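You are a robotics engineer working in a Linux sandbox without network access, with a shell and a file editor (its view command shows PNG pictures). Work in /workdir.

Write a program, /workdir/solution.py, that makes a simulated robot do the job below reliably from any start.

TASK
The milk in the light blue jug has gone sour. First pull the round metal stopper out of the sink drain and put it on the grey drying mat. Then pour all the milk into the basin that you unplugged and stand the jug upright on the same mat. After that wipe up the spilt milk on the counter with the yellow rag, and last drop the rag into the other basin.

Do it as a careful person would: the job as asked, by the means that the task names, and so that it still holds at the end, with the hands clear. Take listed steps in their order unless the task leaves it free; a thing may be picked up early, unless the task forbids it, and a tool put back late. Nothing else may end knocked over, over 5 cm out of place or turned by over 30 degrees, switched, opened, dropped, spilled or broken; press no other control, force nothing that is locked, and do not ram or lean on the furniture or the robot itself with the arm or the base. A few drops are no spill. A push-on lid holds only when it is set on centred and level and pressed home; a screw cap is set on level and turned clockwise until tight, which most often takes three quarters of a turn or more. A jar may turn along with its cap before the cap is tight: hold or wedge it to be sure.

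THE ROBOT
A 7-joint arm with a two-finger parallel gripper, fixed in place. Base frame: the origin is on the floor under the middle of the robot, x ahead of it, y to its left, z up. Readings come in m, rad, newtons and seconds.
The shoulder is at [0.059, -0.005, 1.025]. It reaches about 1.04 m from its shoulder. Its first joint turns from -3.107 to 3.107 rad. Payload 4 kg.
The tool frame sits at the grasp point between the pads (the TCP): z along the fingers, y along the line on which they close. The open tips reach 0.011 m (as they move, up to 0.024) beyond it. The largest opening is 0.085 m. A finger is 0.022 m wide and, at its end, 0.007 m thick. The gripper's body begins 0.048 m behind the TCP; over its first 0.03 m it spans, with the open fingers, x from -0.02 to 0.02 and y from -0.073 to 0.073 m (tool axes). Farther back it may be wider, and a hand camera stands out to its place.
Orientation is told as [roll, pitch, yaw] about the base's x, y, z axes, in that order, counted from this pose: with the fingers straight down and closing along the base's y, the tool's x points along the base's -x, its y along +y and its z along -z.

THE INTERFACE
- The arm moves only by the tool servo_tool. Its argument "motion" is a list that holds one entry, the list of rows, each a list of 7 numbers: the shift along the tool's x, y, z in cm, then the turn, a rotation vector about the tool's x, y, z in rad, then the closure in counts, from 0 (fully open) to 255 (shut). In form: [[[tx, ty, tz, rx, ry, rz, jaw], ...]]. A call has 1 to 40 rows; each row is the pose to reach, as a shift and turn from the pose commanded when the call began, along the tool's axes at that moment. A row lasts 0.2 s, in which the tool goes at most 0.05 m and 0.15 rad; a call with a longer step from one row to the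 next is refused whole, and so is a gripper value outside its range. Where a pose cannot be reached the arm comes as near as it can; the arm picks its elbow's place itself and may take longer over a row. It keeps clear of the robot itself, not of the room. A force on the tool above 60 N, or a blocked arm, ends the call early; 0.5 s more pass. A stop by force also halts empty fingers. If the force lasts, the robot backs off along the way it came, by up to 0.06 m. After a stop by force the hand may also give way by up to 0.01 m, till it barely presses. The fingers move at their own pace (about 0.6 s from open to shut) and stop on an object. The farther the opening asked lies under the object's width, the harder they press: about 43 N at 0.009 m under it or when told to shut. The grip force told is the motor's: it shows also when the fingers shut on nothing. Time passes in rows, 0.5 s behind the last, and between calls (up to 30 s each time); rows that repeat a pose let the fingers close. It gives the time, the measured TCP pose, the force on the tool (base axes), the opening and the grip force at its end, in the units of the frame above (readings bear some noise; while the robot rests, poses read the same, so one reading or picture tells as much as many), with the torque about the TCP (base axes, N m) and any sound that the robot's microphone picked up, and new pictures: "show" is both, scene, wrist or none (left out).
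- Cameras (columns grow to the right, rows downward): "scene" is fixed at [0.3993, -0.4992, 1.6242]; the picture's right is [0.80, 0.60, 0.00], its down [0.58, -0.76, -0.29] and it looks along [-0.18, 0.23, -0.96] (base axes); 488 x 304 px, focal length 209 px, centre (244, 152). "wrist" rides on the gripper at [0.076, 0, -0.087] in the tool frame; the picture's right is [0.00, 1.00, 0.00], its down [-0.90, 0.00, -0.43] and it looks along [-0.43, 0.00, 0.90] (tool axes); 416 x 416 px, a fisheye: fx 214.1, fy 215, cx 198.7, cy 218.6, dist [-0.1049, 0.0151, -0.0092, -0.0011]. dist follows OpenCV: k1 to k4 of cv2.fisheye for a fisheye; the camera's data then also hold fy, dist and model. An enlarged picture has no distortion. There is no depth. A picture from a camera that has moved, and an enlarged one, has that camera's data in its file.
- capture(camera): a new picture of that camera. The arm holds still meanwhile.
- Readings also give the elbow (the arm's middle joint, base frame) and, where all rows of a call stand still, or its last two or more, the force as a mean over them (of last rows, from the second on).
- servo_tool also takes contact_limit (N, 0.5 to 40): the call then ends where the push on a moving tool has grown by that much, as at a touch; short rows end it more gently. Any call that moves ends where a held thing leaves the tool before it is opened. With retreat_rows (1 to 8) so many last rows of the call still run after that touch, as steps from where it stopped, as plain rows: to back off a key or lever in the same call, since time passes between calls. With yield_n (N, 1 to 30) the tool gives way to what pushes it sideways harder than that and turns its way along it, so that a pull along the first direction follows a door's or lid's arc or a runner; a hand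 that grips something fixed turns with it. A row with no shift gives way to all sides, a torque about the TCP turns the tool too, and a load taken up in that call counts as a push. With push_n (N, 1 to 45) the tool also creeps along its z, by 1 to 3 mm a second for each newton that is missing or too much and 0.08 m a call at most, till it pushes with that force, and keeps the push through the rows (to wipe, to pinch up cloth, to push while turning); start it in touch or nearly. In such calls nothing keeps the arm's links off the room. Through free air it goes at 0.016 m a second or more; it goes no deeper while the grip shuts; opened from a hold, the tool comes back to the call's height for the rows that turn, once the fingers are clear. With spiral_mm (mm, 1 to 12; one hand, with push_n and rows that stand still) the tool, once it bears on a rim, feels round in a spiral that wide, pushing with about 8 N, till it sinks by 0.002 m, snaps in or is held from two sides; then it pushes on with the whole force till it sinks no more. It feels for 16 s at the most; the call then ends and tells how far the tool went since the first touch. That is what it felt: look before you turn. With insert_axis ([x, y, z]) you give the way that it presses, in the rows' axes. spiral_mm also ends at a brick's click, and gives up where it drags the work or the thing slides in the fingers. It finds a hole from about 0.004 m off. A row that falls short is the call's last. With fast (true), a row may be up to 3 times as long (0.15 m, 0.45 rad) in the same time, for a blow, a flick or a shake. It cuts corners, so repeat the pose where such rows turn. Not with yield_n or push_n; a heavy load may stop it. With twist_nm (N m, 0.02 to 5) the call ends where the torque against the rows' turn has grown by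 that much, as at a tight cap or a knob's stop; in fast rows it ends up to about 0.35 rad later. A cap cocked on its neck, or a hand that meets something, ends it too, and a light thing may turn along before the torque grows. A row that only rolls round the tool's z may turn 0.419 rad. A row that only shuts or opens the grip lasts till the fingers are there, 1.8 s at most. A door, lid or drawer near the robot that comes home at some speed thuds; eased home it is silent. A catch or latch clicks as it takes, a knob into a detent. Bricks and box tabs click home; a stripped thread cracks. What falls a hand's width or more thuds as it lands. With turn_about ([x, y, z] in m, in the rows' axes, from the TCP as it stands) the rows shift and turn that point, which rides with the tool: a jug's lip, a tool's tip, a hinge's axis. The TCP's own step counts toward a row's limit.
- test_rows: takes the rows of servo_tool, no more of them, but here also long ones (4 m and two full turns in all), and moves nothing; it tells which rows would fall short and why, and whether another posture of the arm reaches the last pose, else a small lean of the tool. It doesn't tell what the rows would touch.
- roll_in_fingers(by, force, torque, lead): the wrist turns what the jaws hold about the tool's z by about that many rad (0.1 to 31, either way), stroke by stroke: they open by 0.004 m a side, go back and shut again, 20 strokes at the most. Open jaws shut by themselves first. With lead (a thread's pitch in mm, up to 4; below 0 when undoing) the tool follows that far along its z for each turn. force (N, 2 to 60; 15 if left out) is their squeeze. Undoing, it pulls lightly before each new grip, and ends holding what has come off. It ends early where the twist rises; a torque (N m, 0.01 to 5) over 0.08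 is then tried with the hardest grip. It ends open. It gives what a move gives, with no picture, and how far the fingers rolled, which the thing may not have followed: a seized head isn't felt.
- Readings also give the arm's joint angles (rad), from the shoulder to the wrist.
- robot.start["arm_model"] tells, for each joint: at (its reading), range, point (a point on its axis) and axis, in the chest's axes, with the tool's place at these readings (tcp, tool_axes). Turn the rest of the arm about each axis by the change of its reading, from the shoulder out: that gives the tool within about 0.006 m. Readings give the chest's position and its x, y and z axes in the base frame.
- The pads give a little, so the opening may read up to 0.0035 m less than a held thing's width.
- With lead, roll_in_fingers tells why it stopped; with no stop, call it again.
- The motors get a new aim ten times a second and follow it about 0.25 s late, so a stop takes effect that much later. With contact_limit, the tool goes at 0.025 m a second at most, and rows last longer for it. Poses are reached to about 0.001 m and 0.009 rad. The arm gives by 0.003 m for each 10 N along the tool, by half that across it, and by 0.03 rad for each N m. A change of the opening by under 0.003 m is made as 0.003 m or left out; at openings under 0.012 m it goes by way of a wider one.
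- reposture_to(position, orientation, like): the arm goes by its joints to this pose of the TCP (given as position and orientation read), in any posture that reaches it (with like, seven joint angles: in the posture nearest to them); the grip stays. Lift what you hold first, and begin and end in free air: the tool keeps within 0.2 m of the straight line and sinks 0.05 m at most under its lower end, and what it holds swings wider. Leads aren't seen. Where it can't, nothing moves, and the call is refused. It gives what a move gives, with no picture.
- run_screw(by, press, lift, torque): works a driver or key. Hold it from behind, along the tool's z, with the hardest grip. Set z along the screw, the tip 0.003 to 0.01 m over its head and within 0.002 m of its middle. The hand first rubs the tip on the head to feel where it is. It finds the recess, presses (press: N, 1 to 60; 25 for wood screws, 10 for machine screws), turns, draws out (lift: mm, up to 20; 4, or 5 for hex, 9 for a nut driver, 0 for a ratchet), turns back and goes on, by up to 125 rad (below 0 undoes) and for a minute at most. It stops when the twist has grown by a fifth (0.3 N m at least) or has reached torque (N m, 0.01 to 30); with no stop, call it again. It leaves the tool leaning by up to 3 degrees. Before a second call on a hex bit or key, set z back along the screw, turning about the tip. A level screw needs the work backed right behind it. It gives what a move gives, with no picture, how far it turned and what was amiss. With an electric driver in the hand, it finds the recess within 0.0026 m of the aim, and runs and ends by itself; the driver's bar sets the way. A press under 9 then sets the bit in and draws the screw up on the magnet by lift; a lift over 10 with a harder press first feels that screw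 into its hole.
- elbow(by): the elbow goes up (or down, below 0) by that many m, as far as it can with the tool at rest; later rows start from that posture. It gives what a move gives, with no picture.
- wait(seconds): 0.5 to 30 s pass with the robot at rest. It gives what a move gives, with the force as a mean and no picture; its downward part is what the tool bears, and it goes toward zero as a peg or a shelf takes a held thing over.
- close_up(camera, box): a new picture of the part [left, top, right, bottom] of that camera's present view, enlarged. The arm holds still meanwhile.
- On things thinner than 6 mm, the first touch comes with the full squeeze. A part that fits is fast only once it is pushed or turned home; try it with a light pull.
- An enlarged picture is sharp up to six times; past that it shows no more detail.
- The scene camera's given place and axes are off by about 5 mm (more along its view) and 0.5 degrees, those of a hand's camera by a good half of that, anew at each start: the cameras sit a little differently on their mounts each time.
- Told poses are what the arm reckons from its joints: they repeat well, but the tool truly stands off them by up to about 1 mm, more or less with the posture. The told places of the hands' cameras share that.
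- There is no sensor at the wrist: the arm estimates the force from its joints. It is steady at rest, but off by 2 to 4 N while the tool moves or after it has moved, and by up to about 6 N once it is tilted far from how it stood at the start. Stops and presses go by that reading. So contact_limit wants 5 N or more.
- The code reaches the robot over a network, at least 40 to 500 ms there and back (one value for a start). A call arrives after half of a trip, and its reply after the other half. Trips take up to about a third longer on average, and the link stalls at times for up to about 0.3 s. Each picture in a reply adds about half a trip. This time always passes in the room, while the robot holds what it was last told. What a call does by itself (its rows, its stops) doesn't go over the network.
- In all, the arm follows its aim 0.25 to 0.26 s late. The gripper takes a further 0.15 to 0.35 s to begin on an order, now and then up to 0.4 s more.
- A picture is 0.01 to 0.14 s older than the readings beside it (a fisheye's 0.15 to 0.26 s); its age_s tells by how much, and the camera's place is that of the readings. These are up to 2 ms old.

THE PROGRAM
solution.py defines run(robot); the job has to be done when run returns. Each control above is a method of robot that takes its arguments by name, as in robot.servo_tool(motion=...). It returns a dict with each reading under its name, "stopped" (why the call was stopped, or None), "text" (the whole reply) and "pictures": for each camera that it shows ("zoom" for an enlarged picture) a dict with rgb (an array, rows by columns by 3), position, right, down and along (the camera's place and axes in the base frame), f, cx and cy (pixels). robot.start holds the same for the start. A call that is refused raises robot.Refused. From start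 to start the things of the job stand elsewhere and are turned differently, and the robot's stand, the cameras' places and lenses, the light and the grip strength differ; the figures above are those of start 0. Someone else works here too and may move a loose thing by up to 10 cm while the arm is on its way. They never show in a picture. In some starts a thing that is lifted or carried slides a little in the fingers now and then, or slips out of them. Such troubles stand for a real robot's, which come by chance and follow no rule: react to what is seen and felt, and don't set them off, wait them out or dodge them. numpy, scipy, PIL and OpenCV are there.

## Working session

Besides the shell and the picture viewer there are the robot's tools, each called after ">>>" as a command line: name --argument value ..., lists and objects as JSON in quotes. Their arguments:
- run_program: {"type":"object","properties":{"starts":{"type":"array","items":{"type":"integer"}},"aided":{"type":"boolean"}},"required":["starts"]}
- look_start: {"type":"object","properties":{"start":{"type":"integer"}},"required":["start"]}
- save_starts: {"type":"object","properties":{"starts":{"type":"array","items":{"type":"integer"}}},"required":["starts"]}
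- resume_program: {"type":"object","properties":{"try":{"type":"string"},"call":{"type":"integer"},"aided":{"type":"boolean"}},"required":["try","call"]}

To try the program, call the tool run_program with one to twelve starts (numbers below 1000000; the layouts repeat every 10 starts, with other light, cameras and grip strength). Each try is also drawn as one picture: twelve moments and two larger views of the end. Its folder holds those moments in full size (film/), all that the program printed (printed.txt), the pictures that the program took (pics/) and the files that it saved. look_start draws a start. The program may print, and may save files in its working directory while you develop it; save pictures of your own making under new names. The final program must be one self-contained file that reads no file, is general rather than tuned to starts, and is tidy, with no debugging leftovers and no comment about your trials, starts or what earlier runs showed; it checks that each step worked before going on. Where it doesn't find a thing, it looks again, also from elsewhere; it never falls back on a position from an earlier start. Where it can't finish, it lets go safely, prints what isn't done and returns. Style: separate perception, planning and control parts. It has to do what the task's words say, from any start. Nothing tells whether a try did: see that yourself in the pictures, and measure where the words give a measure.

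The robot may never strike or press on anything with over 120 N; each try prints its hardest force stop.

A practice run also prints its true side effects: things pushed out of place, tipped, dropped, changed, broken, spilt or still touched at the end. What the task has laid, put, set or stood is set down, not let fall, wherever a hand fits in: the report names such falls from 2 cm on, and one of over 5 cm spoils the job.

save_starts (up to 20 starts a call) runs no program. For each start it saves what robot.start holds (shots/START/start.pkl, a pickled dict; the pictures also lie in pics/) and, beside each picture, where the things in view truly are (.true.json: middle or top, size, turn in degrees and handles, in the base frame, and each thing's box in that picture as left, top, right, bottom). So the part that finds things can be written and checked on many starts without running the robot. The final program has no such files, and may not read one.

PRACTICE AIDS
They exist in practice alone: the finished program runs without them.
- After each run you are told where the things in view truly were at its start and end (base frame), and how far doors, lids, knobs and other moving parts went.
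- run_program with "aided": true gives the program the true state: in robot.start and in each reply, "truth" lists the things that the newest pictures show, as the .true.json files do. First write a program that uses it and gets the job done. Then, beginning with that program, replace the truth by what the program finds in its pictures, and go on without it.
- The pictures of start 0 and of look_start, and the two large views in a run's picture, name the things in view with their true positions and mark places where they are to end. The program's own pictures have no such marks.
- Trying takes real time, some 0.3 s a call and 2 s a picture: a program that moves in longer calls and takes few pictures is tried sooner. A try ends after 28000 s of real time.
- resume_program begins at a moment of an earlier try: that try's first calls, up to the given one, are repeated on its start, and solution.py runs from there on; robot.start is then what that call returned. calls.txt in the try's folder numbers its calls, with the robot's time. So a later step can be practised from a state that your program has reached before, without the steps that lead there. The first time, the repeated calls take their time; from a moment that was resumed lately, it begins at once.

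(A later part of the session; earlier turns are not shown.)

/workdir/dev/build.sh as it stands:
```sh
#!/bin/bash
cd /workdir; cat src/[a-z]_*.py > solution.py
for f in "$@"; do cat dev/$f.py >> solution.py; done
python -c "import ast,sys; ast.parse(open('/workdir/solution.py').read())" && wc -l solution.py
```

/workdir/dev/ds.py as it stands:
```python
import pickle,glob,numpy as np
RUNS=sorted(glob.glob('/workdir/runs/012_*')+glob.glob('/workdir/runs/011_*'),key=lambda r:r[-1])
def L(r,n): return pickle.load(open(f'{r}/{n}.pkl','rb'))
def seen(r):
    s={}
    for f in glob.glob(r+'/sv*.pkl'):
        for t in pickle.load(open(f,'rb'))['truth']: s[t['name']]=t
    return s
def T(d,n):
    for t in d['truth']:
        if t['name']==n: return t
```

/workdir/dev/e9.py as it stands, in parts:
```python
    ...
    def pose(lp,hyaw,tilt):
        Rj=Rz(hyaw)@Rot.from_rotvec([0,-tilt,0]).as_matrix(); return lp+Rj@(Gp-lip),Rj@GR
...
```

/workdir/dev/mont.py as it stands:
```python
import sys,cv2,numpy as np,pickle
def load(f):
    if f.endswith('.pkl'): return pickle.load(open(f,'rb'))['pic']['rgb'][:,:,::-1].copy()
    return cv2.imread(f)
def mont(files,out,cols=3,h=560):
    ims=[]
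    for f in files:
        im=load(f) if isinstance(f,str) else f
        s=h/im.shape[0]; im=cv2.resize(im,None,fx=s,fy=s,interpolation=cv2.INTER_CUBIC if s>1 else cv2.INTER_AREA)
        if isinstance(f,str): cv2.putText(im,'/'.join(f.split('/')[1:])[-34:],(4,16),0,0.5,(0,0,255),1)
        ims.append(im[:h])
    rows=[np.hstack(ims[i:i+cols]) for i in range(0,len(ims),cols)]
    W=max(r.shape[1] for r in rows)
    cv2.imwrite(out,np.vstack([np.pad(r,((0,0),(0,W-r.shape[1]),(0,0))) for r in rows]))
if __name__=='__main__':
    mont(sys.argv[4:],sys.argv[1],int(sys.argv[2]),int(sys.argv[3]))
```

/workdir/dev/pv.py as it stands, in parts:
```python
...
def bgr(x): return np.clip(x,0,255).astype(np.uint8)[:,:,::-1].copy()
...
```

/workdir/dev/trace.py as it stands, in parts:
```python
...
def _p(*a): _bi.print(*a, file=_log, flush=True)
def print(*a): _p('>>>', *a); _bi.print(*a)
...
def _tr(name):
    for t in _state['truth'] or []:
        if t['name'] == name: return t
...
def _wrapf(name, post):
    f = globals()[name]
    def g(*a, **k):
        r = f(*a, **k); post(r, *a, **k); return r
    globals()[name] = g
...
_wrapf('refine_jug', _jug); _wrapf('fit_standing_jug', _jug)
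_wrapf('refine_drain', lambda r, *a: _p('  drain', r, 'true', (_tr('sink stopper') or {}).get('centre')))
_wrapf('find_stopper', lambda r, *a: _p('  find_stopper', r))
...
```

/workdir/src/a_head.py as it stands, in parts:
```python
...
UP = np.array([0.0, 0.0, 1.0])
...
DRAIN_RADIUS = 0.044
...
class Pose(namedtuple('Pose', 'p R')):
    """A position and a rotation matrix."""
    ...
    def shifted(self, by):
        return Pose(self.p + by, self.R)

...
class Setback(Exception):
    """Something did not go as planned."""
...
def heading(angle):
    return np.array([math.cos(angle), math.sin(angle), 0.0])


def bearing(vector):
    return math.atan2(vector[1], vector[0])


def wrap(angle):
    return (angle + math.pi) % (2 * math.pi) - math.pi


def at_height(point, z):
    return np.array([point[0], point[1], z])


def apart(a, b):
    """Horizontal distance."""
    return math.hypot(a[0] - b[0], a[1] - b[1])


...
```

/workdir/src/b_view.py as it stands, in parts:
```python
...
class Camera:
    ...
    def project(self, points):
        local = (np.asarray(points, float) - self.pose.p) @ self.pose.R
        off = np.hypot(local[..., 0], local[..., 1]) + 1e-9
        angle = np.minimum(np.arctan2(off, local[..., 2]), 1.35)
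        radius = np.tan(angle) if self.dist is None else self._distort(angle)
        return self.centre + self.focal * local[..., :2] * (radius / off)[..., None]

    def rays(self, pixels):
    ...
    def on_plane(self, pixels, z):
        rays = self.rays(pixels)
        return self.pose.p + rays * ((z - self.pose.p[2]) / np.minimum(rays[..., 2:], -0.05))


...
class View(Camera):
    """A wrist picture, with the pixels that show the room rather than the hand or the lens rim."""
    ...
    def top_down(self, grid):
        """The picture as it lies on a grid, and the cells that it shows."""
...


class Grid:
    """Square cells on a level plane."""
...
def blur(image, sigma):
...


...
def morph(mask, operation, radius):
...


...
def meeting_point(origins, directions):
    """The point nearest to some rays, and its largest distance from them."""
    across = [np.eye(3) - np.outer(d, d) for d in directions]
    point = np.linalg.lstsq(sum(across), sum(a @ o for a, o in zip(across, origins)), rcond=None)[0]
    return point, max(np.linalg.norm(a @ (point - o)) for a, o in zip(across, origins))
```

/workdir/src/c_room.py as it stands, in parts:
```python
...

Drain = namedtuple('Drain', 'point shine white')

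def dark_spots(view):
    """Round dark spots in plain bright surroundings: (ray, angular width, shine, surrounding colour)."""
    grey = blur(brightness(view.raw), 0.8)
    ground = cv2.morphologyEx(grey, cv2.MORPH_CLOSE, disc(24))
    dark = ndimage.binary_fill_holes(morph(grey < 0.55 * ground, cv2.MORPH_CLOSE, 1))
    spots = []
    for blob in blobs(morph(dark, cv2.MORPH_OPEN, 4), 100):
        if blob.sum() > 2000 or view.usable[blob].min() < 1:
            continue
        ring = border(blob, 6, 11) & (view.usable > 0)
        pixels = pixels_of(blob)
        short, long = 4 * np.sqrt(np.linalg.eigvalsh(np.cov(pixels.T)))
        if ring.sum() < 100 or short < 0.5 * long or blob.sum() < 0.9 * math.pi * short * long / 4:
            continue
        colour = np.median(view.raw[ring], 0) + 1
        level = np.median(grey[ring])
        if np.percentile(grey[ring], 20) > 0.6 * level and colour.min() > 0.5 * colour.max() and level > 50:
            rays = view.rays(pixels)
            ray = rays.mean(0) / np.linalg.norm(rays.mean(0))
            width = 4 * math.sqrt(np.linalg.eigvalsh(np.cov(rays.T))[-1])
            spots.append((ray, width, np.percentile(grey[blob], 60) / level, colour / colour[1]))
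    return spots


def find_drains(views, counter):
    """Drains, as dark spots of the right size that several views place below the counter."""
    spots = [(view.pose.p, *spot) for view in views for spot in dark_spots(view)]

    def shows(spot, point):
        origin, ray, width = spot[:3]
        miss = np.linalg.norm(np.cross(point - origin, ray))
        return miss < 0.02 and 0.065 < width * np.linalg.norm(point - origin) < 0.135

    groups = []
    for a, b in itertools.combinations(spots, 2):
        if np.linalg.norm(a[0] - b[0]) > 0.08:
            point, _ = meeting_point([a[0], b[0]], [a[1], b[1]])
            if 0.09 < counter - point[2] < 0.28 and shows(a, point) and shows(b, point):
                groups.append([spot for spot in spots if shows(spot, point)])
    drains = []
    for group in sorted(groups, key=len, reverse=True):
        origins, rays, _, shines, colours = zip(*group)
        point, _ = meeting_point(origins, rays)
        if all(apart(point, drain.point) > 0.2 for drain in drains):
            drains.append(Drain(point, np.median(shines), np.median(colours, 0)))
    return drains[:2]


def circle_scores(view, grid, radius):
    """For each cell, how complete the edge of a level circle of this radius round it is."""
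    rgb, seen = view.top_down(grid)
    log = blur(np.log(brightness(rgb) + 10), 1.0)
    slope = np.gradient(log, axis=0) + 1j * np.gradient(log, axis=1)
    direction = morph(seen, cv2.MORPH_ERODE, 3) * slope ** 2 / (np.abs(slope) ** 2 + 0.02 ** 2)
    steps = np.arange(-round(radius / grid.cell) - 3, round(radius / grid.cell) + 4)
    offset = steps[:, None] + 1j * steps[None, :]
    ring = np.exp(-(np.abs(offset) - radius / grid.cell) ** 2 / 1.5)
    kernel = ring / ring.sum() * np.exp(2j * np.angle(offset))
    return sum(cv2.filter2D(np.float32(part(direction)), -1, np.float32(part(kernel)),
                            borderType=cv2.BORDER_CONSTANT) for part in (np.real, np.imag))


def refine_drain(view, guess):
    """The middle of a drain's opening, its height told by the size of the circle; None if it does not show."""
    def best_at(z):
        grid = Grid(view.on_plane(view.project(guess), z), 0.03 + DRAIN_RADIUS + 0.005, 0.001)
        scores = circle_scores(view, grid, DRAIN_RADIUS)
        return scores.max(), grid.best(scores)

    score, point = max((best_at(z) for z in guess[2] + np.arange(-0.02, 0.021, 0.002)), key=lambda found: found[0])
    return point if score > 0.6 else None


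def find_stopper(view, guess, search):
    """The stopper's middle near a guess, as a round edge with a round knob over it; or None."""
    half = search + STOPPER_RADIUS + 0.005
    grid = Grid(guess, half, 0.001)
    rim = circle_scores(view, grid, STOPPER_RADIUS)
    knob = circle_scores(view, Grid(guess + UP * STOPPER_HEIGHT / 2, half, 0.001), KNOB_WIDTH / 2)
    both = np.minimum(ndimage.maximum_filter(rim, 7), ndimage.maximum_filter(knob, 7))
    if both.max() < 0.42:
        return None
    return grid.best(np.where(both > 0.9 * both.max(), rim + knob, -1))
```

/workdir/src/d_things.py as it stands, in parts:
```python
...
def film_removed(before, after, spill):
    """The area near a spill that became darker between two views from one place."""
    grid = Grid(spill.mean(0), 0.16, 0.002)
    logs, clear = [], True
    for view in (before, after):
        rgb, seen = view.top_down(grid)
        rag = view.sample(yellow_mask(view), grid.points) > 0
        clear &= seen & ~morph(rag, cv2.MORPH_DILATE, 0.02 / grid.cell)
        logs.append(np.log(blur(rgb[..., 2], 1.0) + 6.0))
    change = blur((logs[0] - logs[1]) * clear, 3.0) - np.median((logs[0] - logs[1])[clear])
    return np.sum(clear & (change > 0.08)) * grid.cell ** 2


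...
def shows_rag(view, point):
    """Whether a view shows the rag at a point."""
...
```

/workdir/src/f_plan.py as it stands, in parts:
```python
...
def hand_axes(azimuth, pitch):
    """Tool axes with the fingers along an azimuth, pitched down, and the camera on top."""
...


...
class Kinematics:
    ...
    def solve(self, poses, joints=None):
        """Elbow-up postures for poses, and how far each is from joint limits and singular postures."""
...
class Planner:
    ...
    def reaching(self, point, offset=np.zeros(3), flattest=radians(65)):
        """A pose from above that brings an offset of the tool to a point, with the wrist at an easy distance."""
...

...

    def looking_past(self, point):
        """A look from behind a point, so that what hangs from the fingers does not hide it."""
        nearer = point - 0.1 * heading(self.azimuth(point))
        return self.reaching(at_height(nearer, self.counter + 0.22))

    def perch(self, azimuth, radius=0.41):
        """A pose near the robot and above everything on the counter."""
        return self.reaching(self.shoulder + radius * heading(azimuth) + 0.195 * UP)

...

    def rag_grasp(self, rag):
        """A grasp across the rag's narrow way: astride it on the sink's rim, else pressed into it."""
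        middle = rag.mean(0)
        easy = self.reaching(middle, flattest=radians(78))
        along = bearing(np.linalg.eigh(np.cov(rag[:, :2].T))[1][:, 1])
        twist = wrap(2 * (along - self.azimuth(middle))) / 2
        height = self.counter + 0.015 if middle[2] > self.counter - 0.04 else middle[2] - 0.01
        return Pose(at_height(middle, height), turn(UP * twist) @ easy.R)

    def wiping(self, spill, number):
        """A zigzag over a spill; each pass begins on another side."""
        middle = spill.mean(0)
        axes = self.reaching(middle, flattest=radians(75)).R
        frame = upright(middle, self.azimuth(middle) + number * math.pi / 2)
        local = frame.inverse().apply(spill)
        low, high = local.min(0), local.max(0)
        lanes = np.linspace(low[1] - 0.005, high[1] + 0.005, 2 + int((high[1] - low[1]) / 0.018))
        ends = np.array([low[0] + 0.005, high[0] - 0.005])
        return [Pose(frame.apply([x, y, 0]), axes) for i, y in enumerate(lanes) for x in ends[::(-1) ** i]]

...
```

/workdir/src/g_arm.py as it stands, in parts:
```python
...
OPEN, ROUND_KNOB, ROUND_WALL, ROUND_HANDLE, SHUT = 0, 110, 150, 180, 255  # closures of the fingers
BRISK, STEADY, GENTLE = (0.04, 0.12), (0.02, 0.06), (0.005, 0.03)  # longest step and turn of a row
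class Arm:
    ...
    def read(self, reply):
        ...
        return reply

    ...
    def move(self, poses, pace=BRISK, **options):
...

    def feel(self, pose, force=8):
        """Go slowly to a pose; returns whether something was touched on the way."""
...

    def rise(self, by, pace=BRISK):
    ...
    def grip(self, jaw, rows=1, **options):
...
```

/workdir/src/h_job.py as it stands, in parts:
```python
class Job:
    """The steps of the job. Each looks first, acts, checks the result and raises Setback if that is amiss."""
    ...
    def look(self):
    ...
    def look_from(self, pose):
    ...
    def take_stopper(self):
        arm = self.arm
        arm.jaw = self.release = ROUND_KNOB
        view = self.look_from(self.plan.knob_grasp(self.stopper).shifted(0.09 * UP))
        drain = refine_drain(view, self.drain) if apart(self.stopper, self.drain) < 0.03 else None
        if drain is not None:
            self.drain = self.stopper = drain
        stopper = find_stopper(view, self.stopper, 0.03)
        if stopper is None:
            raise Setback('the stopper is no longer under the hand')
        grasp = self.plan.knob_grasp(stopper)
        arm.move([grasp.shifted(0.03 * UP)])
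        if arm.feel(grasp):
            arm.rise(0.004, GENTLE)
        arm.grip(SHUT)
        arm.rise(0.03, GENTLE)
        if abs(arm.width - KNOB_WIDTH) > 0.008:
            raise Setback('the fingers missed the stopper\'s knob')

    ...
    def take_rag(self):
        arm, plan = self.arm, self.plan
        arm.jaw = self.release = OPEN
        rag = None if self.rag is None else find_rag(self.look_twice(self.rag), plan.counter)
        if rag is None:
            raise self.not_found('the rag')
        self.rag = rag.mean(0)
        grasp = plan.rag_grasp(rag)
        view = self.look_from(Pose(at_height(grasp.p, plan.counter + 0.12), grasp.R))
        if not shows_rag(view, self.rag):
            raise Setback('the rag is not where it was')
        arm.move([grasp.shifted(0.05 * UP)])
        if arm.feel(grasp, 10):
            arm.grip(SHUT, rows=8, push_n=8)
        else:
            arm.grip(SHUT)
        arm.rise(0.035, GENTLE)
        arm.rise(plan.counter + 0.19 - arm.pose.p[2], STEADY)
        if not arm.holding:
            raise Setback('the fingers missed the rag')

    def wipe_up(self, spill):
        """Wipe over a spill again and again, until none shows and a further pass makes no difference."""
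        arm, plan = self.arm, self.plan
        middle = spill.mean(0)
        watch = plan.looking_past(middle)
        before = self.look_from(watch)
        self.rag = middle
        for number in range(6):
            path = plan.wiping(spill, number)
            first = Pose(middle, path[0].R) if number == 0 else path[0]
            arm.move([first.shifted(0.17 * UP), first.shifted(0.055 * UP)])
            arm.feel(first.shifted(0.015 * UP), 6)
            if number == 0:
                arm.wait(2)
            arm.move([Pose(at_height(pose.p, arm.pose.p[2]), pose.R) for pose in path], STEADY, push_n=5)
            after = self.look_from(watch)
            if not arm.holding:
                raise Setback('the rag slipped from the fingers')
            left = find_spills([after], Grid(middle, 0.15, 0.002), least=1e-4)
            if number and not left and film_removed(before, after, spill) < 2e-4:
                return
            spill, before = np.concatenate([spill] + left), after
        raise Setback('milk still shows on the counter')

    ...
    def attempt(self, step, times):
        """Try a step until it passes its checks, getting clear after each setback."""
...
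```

```bash
cd /workdir/dev; cat >> pv.py <<'E'
def W(r,i):
    d=L('/workdir/runs/'+r,'v%03d'%i); v=View(d['pic'],Pose(d['p'],d['R']),d['w'],d['white']); v.pose=v.pose@Pose(*d['mount']); v.d=d; return v
E
cat > t10.py <<'E'
from pv import *
r='015_start21'; ims=[]; g=Grid([0.087,0.618,0.915],0.16,0.001)
vs=[W(r,i) for i in range(34,40)]
for v in vs: ims.append(bgr(v.top_down(g)[0]*1.3))
for a,b in zip(vs,vs[1:]):
    la,lb=[np.log(blur(v.top_down(g)[0][...,2],2)+6) for v in (a,b)]
    ims.append(bgr(np.dstack([128+600*blur(la-lb,6)]*3)))
ims.append(bgr(vs[2].rgb))
mont(ims,'/workdir/v/a.png',6,240)
E
python t10.py
```

```text
(no output)
```

View /workdir/v/a.png

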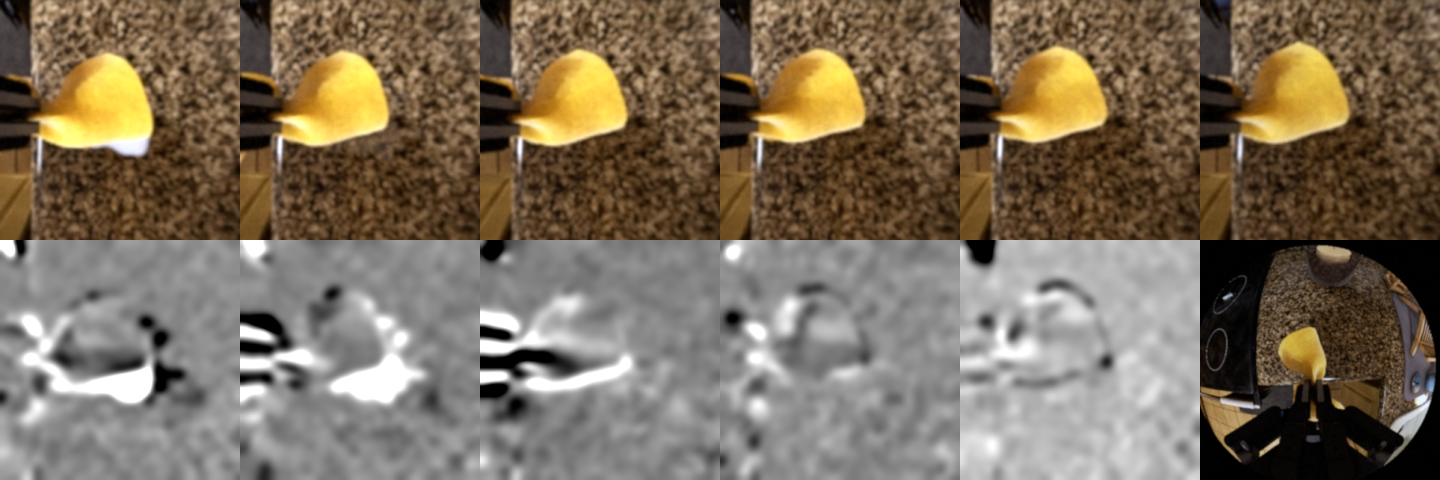

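```bash
cd /workdir/dev; cat > t11.py <<'E'
from pv import *
import sys
r=sys.argv[1]; ims=[]
for i in range(1,int(sys.argv[2])+1):
    v=W(r,i); im=bgr(v.raw)
    for ray,w,sh,c in dark_spots(v):
        u=v.project(v.pose.p+ray); cv2.circle(im,tuple(int(x) for x in u),int(w*110),(0,0,255),1); cv2.putText(im,'%.2f'%sh,(int(u[0])+15,int(u[1])),0,0.4,(0,255,0))
        print(i,v.on_plane(u,0.742),'%.3f'%(w*np.linalg.norm(v.on_plane(u,0.742)-v.pose.p)),round(sh,2),c)
    ims.append(im)
mont(ims,'/workdir/v/a.png',4,380)
E
python t11.py 015_start20 4
```

```text
1 [ 0.099 -0.77   0.742] 0.107 0.14 [1.051 1.    0.938]
1 [ 0.378 -0.488  0.742] 0.103 0.42 [1.092 1.    0.902]
1 [-0.127 -0.764  0.742] 0.101 0.66 [1.125 1.    0.837]
1 [ 0.143 -0.314  0.742] 0.058 0.68 [1.264 1.    0.74 ]
1 [ 0.191 -0.261  0.742] 0.037 0.71 [1.311 1.    0.689]
2 [ 0.38  -0.491  0.742] 0.106 0.44 [1.075 1.    0.925]
2 [ 0.098 -0.772  0.742] 0.103 0.13 [1.057 1.    0.902]
2 [-0.143 -0.769  0.742] 0.101 0.69 [1.151 1.    0.798]
3 [ 0.378 -0.496  0.742] 0.100 0.42 [1.065 1.    0.923]
3 [ 0.714 -0.502  0.742] 0.103 0.65 [1.329 1.    0.685]
3 [-0.167 -0.795  0.742] 0.108 0.59 [1.119 1.    0.775]
3 [ 0.565 -0.371  0.742] 0.036 0.58 [1.312 1.    0.7  ]
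4 [ 0.369 -0.504  0.742] 0.104 0.34 [1.067 1.    0.914]
4 [0.861 0.315 0.742] 0.046 0.55 [1.382 1.    0.891]
4 [ 0.535 -0.473  0.742] 0.048 0.67 [1.329 1.    0.697]
```

View /workdir/v/a.png

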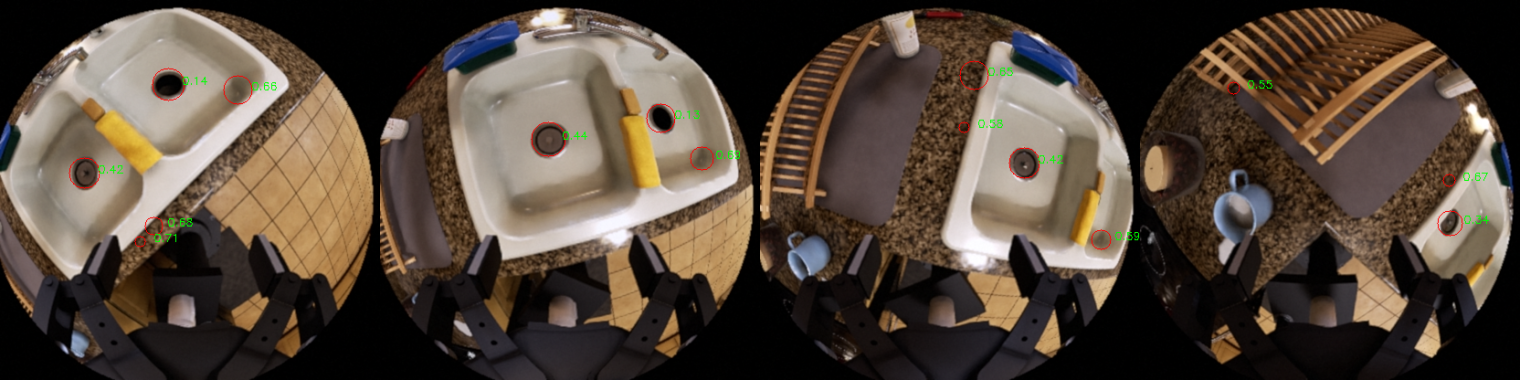

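```bash
cd /workdir; python - <<'E'
s=open('src/c_room.py').read()
i=s.index("Drain = namedtuple"); j=s.index("def circle_scores"); k=s.index("def refine_drain"); l=s.index("def find_stopper")
circle=s[j:k]
drains=s[i:j]
drains=drains.replace('''    """Drains, as dark spots of the right size that several views place below the counter."""
    spots = [(view.pose.p, *spot) for view in views for spot in dark_spots(view)]

    def shows(spot, point):
        origin, ray, width = spot[:3]
        miss = np.linalg.norm(np.cross(point - origin, ray))
        return miss < 0.02 and 0.065 < width * np.linalg.norm(point - origin) < 0.135
''','''    """The two roundest dark spots of a drain's size that several views place below the counter."""
    spots = [Spot(view, *spot) for view in views for spot in dark_spots(view)]

    def shows(spot, point):
        sight = point - spot.view.pose.p
        return np.linalg.norm(np.cross(sight, spot.ray)) < 0.02 and 0.065 < spot.width * np.linalg.norm(sight) < 0.135

    def meeting(group):
        return meeting_point([spot.view.pose.p for spot in group], [spot.ray for spot in group])
''')
a=drains.index("    groups = []")
drains=drains[:a]+'''    found = []
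    for pair in itertools.combinations(spots, 2):
        point = meeting(pair)
        group = [spot for spot in spots if shows(spot, point)]
        if 0.09 < counter - point[2] < 0.28 and len({id(spot.view) for spot in group}) > 1:
            grid = Grid(meeting(group), DRAIN_RADIUS + 0.016, 0.002)
            scores = [circle_scores(spot.view, grid, DRAIN_RADIUS).max() for spot in group]
            found.append(Drain(meeting(group), sum(sorted(scores)[-2:]) / 2,
                               np.median([spot.shine for spot in group]),
                               np.median([spot.white for spot in group], 0)))
    drains = []
    for drain in sorted(found, key=lambda drain: -drain.roundness):
        if drain.roundness > 0.6 and all(apart(drain.point, other.point) > 0.25 for other in drains):
            drains.append(drain)
    return drains[:2]


'''
drains=drains.replace("Drain = namedtuple('Drain', 'point shine white')","Spot = namedtuple('Spot', 'view ray width shine white')\nDrain = namedtuple('Drain', 'point roundness shine white')")
drains=drains.replace('''    """Round dark spots in plain bright surroundings: (ray, angular width, shine, surrounding colour)."""''','''    """Round dark spots in plain bright surroundings, with their angular width and the colour round them."""''')
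drains=drains.replace("spots.append((ray, width, np.percentile","spots.append(Spot(view, ray, width, np.percentile").replace("[Spot(view, *spot) for view","[spot for view")
s=s[:i]+circle+drains+s[l:]
open('src/c_room.py','w').write(s)

s=open('src/b_view.py').read()
s=s.replace('''    """The point nearest to some rays, and its largest distance from them."""''','''    """The point nearest to some rays."""''')
s=s.replace('''    point = np.linalg.lstsq(sum(across), sum(a @ o for a, o in zip(across, origins)), rcond=None)[0]
    return point, max(np.linalg.norm(a @ (point - o)) for a, o in zip(across, origins))
''','''    return np.linalg.lstsq(sum(across), sum(a @ o for a, o in zip(across, origins)), rcond=None)[0]
''')
open('src/b_view.py','w').write(s)

s=open('src/d_things.py').read()
s=s.replace('''    logs, clear = [], True
''','''    clear = spatial.cKDTree(spill).query(grid.points)[0] < 0.045
    logs = []
''').replace("morph(rag, cv2.MORPH_DILATE, 0.02 / grid.cell)","morph(rag, cv2.MORPH_DILATE, 0.015 / grid.cell)")
s=s.replace('''    change = blur((logs[0] - logs[1]) * clear, 3.0) - np.median((logs[0] - logs[1])[clear])
    return np.sum(clear & (change > 0.08)) * grid.cell ** 2
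''','''    change = blur((logs[0] - logs[1]) * clear, 3.0) / np.maximum(blur(clear, 3.0), 0.1)
    return np.sum(change[clear] > np.percentile(change[clear], 35) + 0.1) * grid.cell ** 2 if clear.any() else 0.0
''')
open('src/d_things.py','w').write(s)

s=open('src/f_plan.py').read()
i=s.index("    def looking_past"); j=s.index("    def perch")
s=s[:i]+'''    def looking_past(self, point, towards):
        """A look from beside a point, so that what hangs from the fingers does not hide it."""
        azimuth = self.azimuth(point)
        side = np.sign(self.azimuth(towards) - azimuth) * heading(azimuth + math.pi / 2)
        return self.reaching(at_height(point + 0.16 * side - 0.06 * heading(azimuth), self.counter + 0.22))

'''+s[j:]
i=s.index("    def rag_grasp"); j=s.index("    def wiping")
s=s[:i]+'''    def rag_grasp(self, rag, drains):
        """A pinch from straight above that closes along the rag; in a basin the camera keeps off the wall."""
        middle = rag.mean(0)
        across = bearing(np.linalg.eigh(np.cov(rag[:, :2].T))[1][:, 0])
        facing = self.azimuth(middle)
        if middle[2] < self.counter - 0.06:
            facing = bearing(min(drains, key=lambda drain: apart(drain, middle)) - middle)
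        grasps = [Pose(middle, hand_axes(azimuth, math.pi / 2))
                  for azimuth in sorted((across, across + math.pi), key=lambda azimuth: abs(wrap(azimuth - facing)))]
        return grasps[np.argmax(np.minimum(self.kinematics.solve(grasps)[1], 0.1))]

'''+s[j:]
open('src/f_plan.py','w').write(s)

s=open('src/h_job.py').read()
s=s.replace('''        drain = refine_drain(view, self.drain) if apart(self.stopper, self.drain) < 0.03 else None
        if drain is not None:
            self.drain = self.stopper = drain
''','')
s=s.replace("plan.looking_past(middle)","plan.looking_past(middle, self.drain)")
i=s.index("        grasp = plan.rag_grasp(rag)"); j=s.index("        if not arm.holding:\n            raise Setback('the fingers missed the rag')")
s=s[:i]+'''        grasp = plan.rag_grasp(rag, (self.drain, self.other_drain))
        view = self.look_from(Pose(at_height(grasp.p, plan.counter + 0.12), grasp.R))
        if not shows_rag(view, self.rag):
            raise Setback('the rag is not where it was')
        arm.move([grasp.shifted(0.06 * UP)])
        arm.feel(grasp.shifted(-0.01 * UP))
        arm.grip(SHUT, rows=8, push_n=8)
        arm.rise(0.03, GENTLE)
        arm.rise(plan.counter + 0.12 - arm.pose.p[2], STEADY)
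        arm.move([plan.reaching(at_height(grasp.p, plan.counter + 0.2))], STEADY)
'''+s[j:]
open('src/h_job.py','w').write(s)
s=open('dev/trace.py').read()
s=s.replace("_wrapf('refine_drain', lambda r, *a: _p('  drain', r, 'true', (_tr('sink stopper') or {}).get('centre')))","_wrapf('find_drains', lambda r, *a: _p('  drains', [(d.point, round(d.roundness,2), round(d.shine,2)) for d in r]))")
open('dev/trace.py','w').write(s)
E
cat > dev/x1.py <<'E'
def run(robot):
    job = Job(robot)
    if job.attempt(job.find_things, 2) and job.attempt(job.take_rag, 1):
        job.look(); job.attempt(job.drop_rag, 1)
E
dev/build.sh trace x1; cd dev; cat > t12.py <<'E'
from pv import *
for r in ('015_start20','015_start21'):
    vs=[W(r,i) for i in range(1,8)]
    t=time.time(); print(find_drains(vs,0.915),time.time()-t)
E
python t12.py
```

```text
1474 solution.py
[Drain(point=array([ 0.099, -0.77 ,  0.745]), roundness=np.float32(0.98025453), shine=np.float32(0.13162175), white=array([1.054, 1.   , 0.92 ], dtype=float32)), Drain(point=array([ 0.377, -0.491,  0.753]), roundness=np.float32(0.93671894), shine=np.float32(0.41595322), white=array([1.071, 1.   , 0.919], dtype=float32))] 1.0311849117279053
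[Drain(point=array([ 0.615, -0.271,  0.754]), roundness=np.float32(0.97683346), shine=np.float32(0.17763229), white=array([0.974, 1.   , 0.953], dtype=float32)), Drain(point=array([0.617, 0.125, 0.743]), roundness=np.float32(0.91199255), shine=np.float32(0.47712213), white=array([0.989, 1.   , 0.934], dtype=float32))] 0.7780067920684814
```

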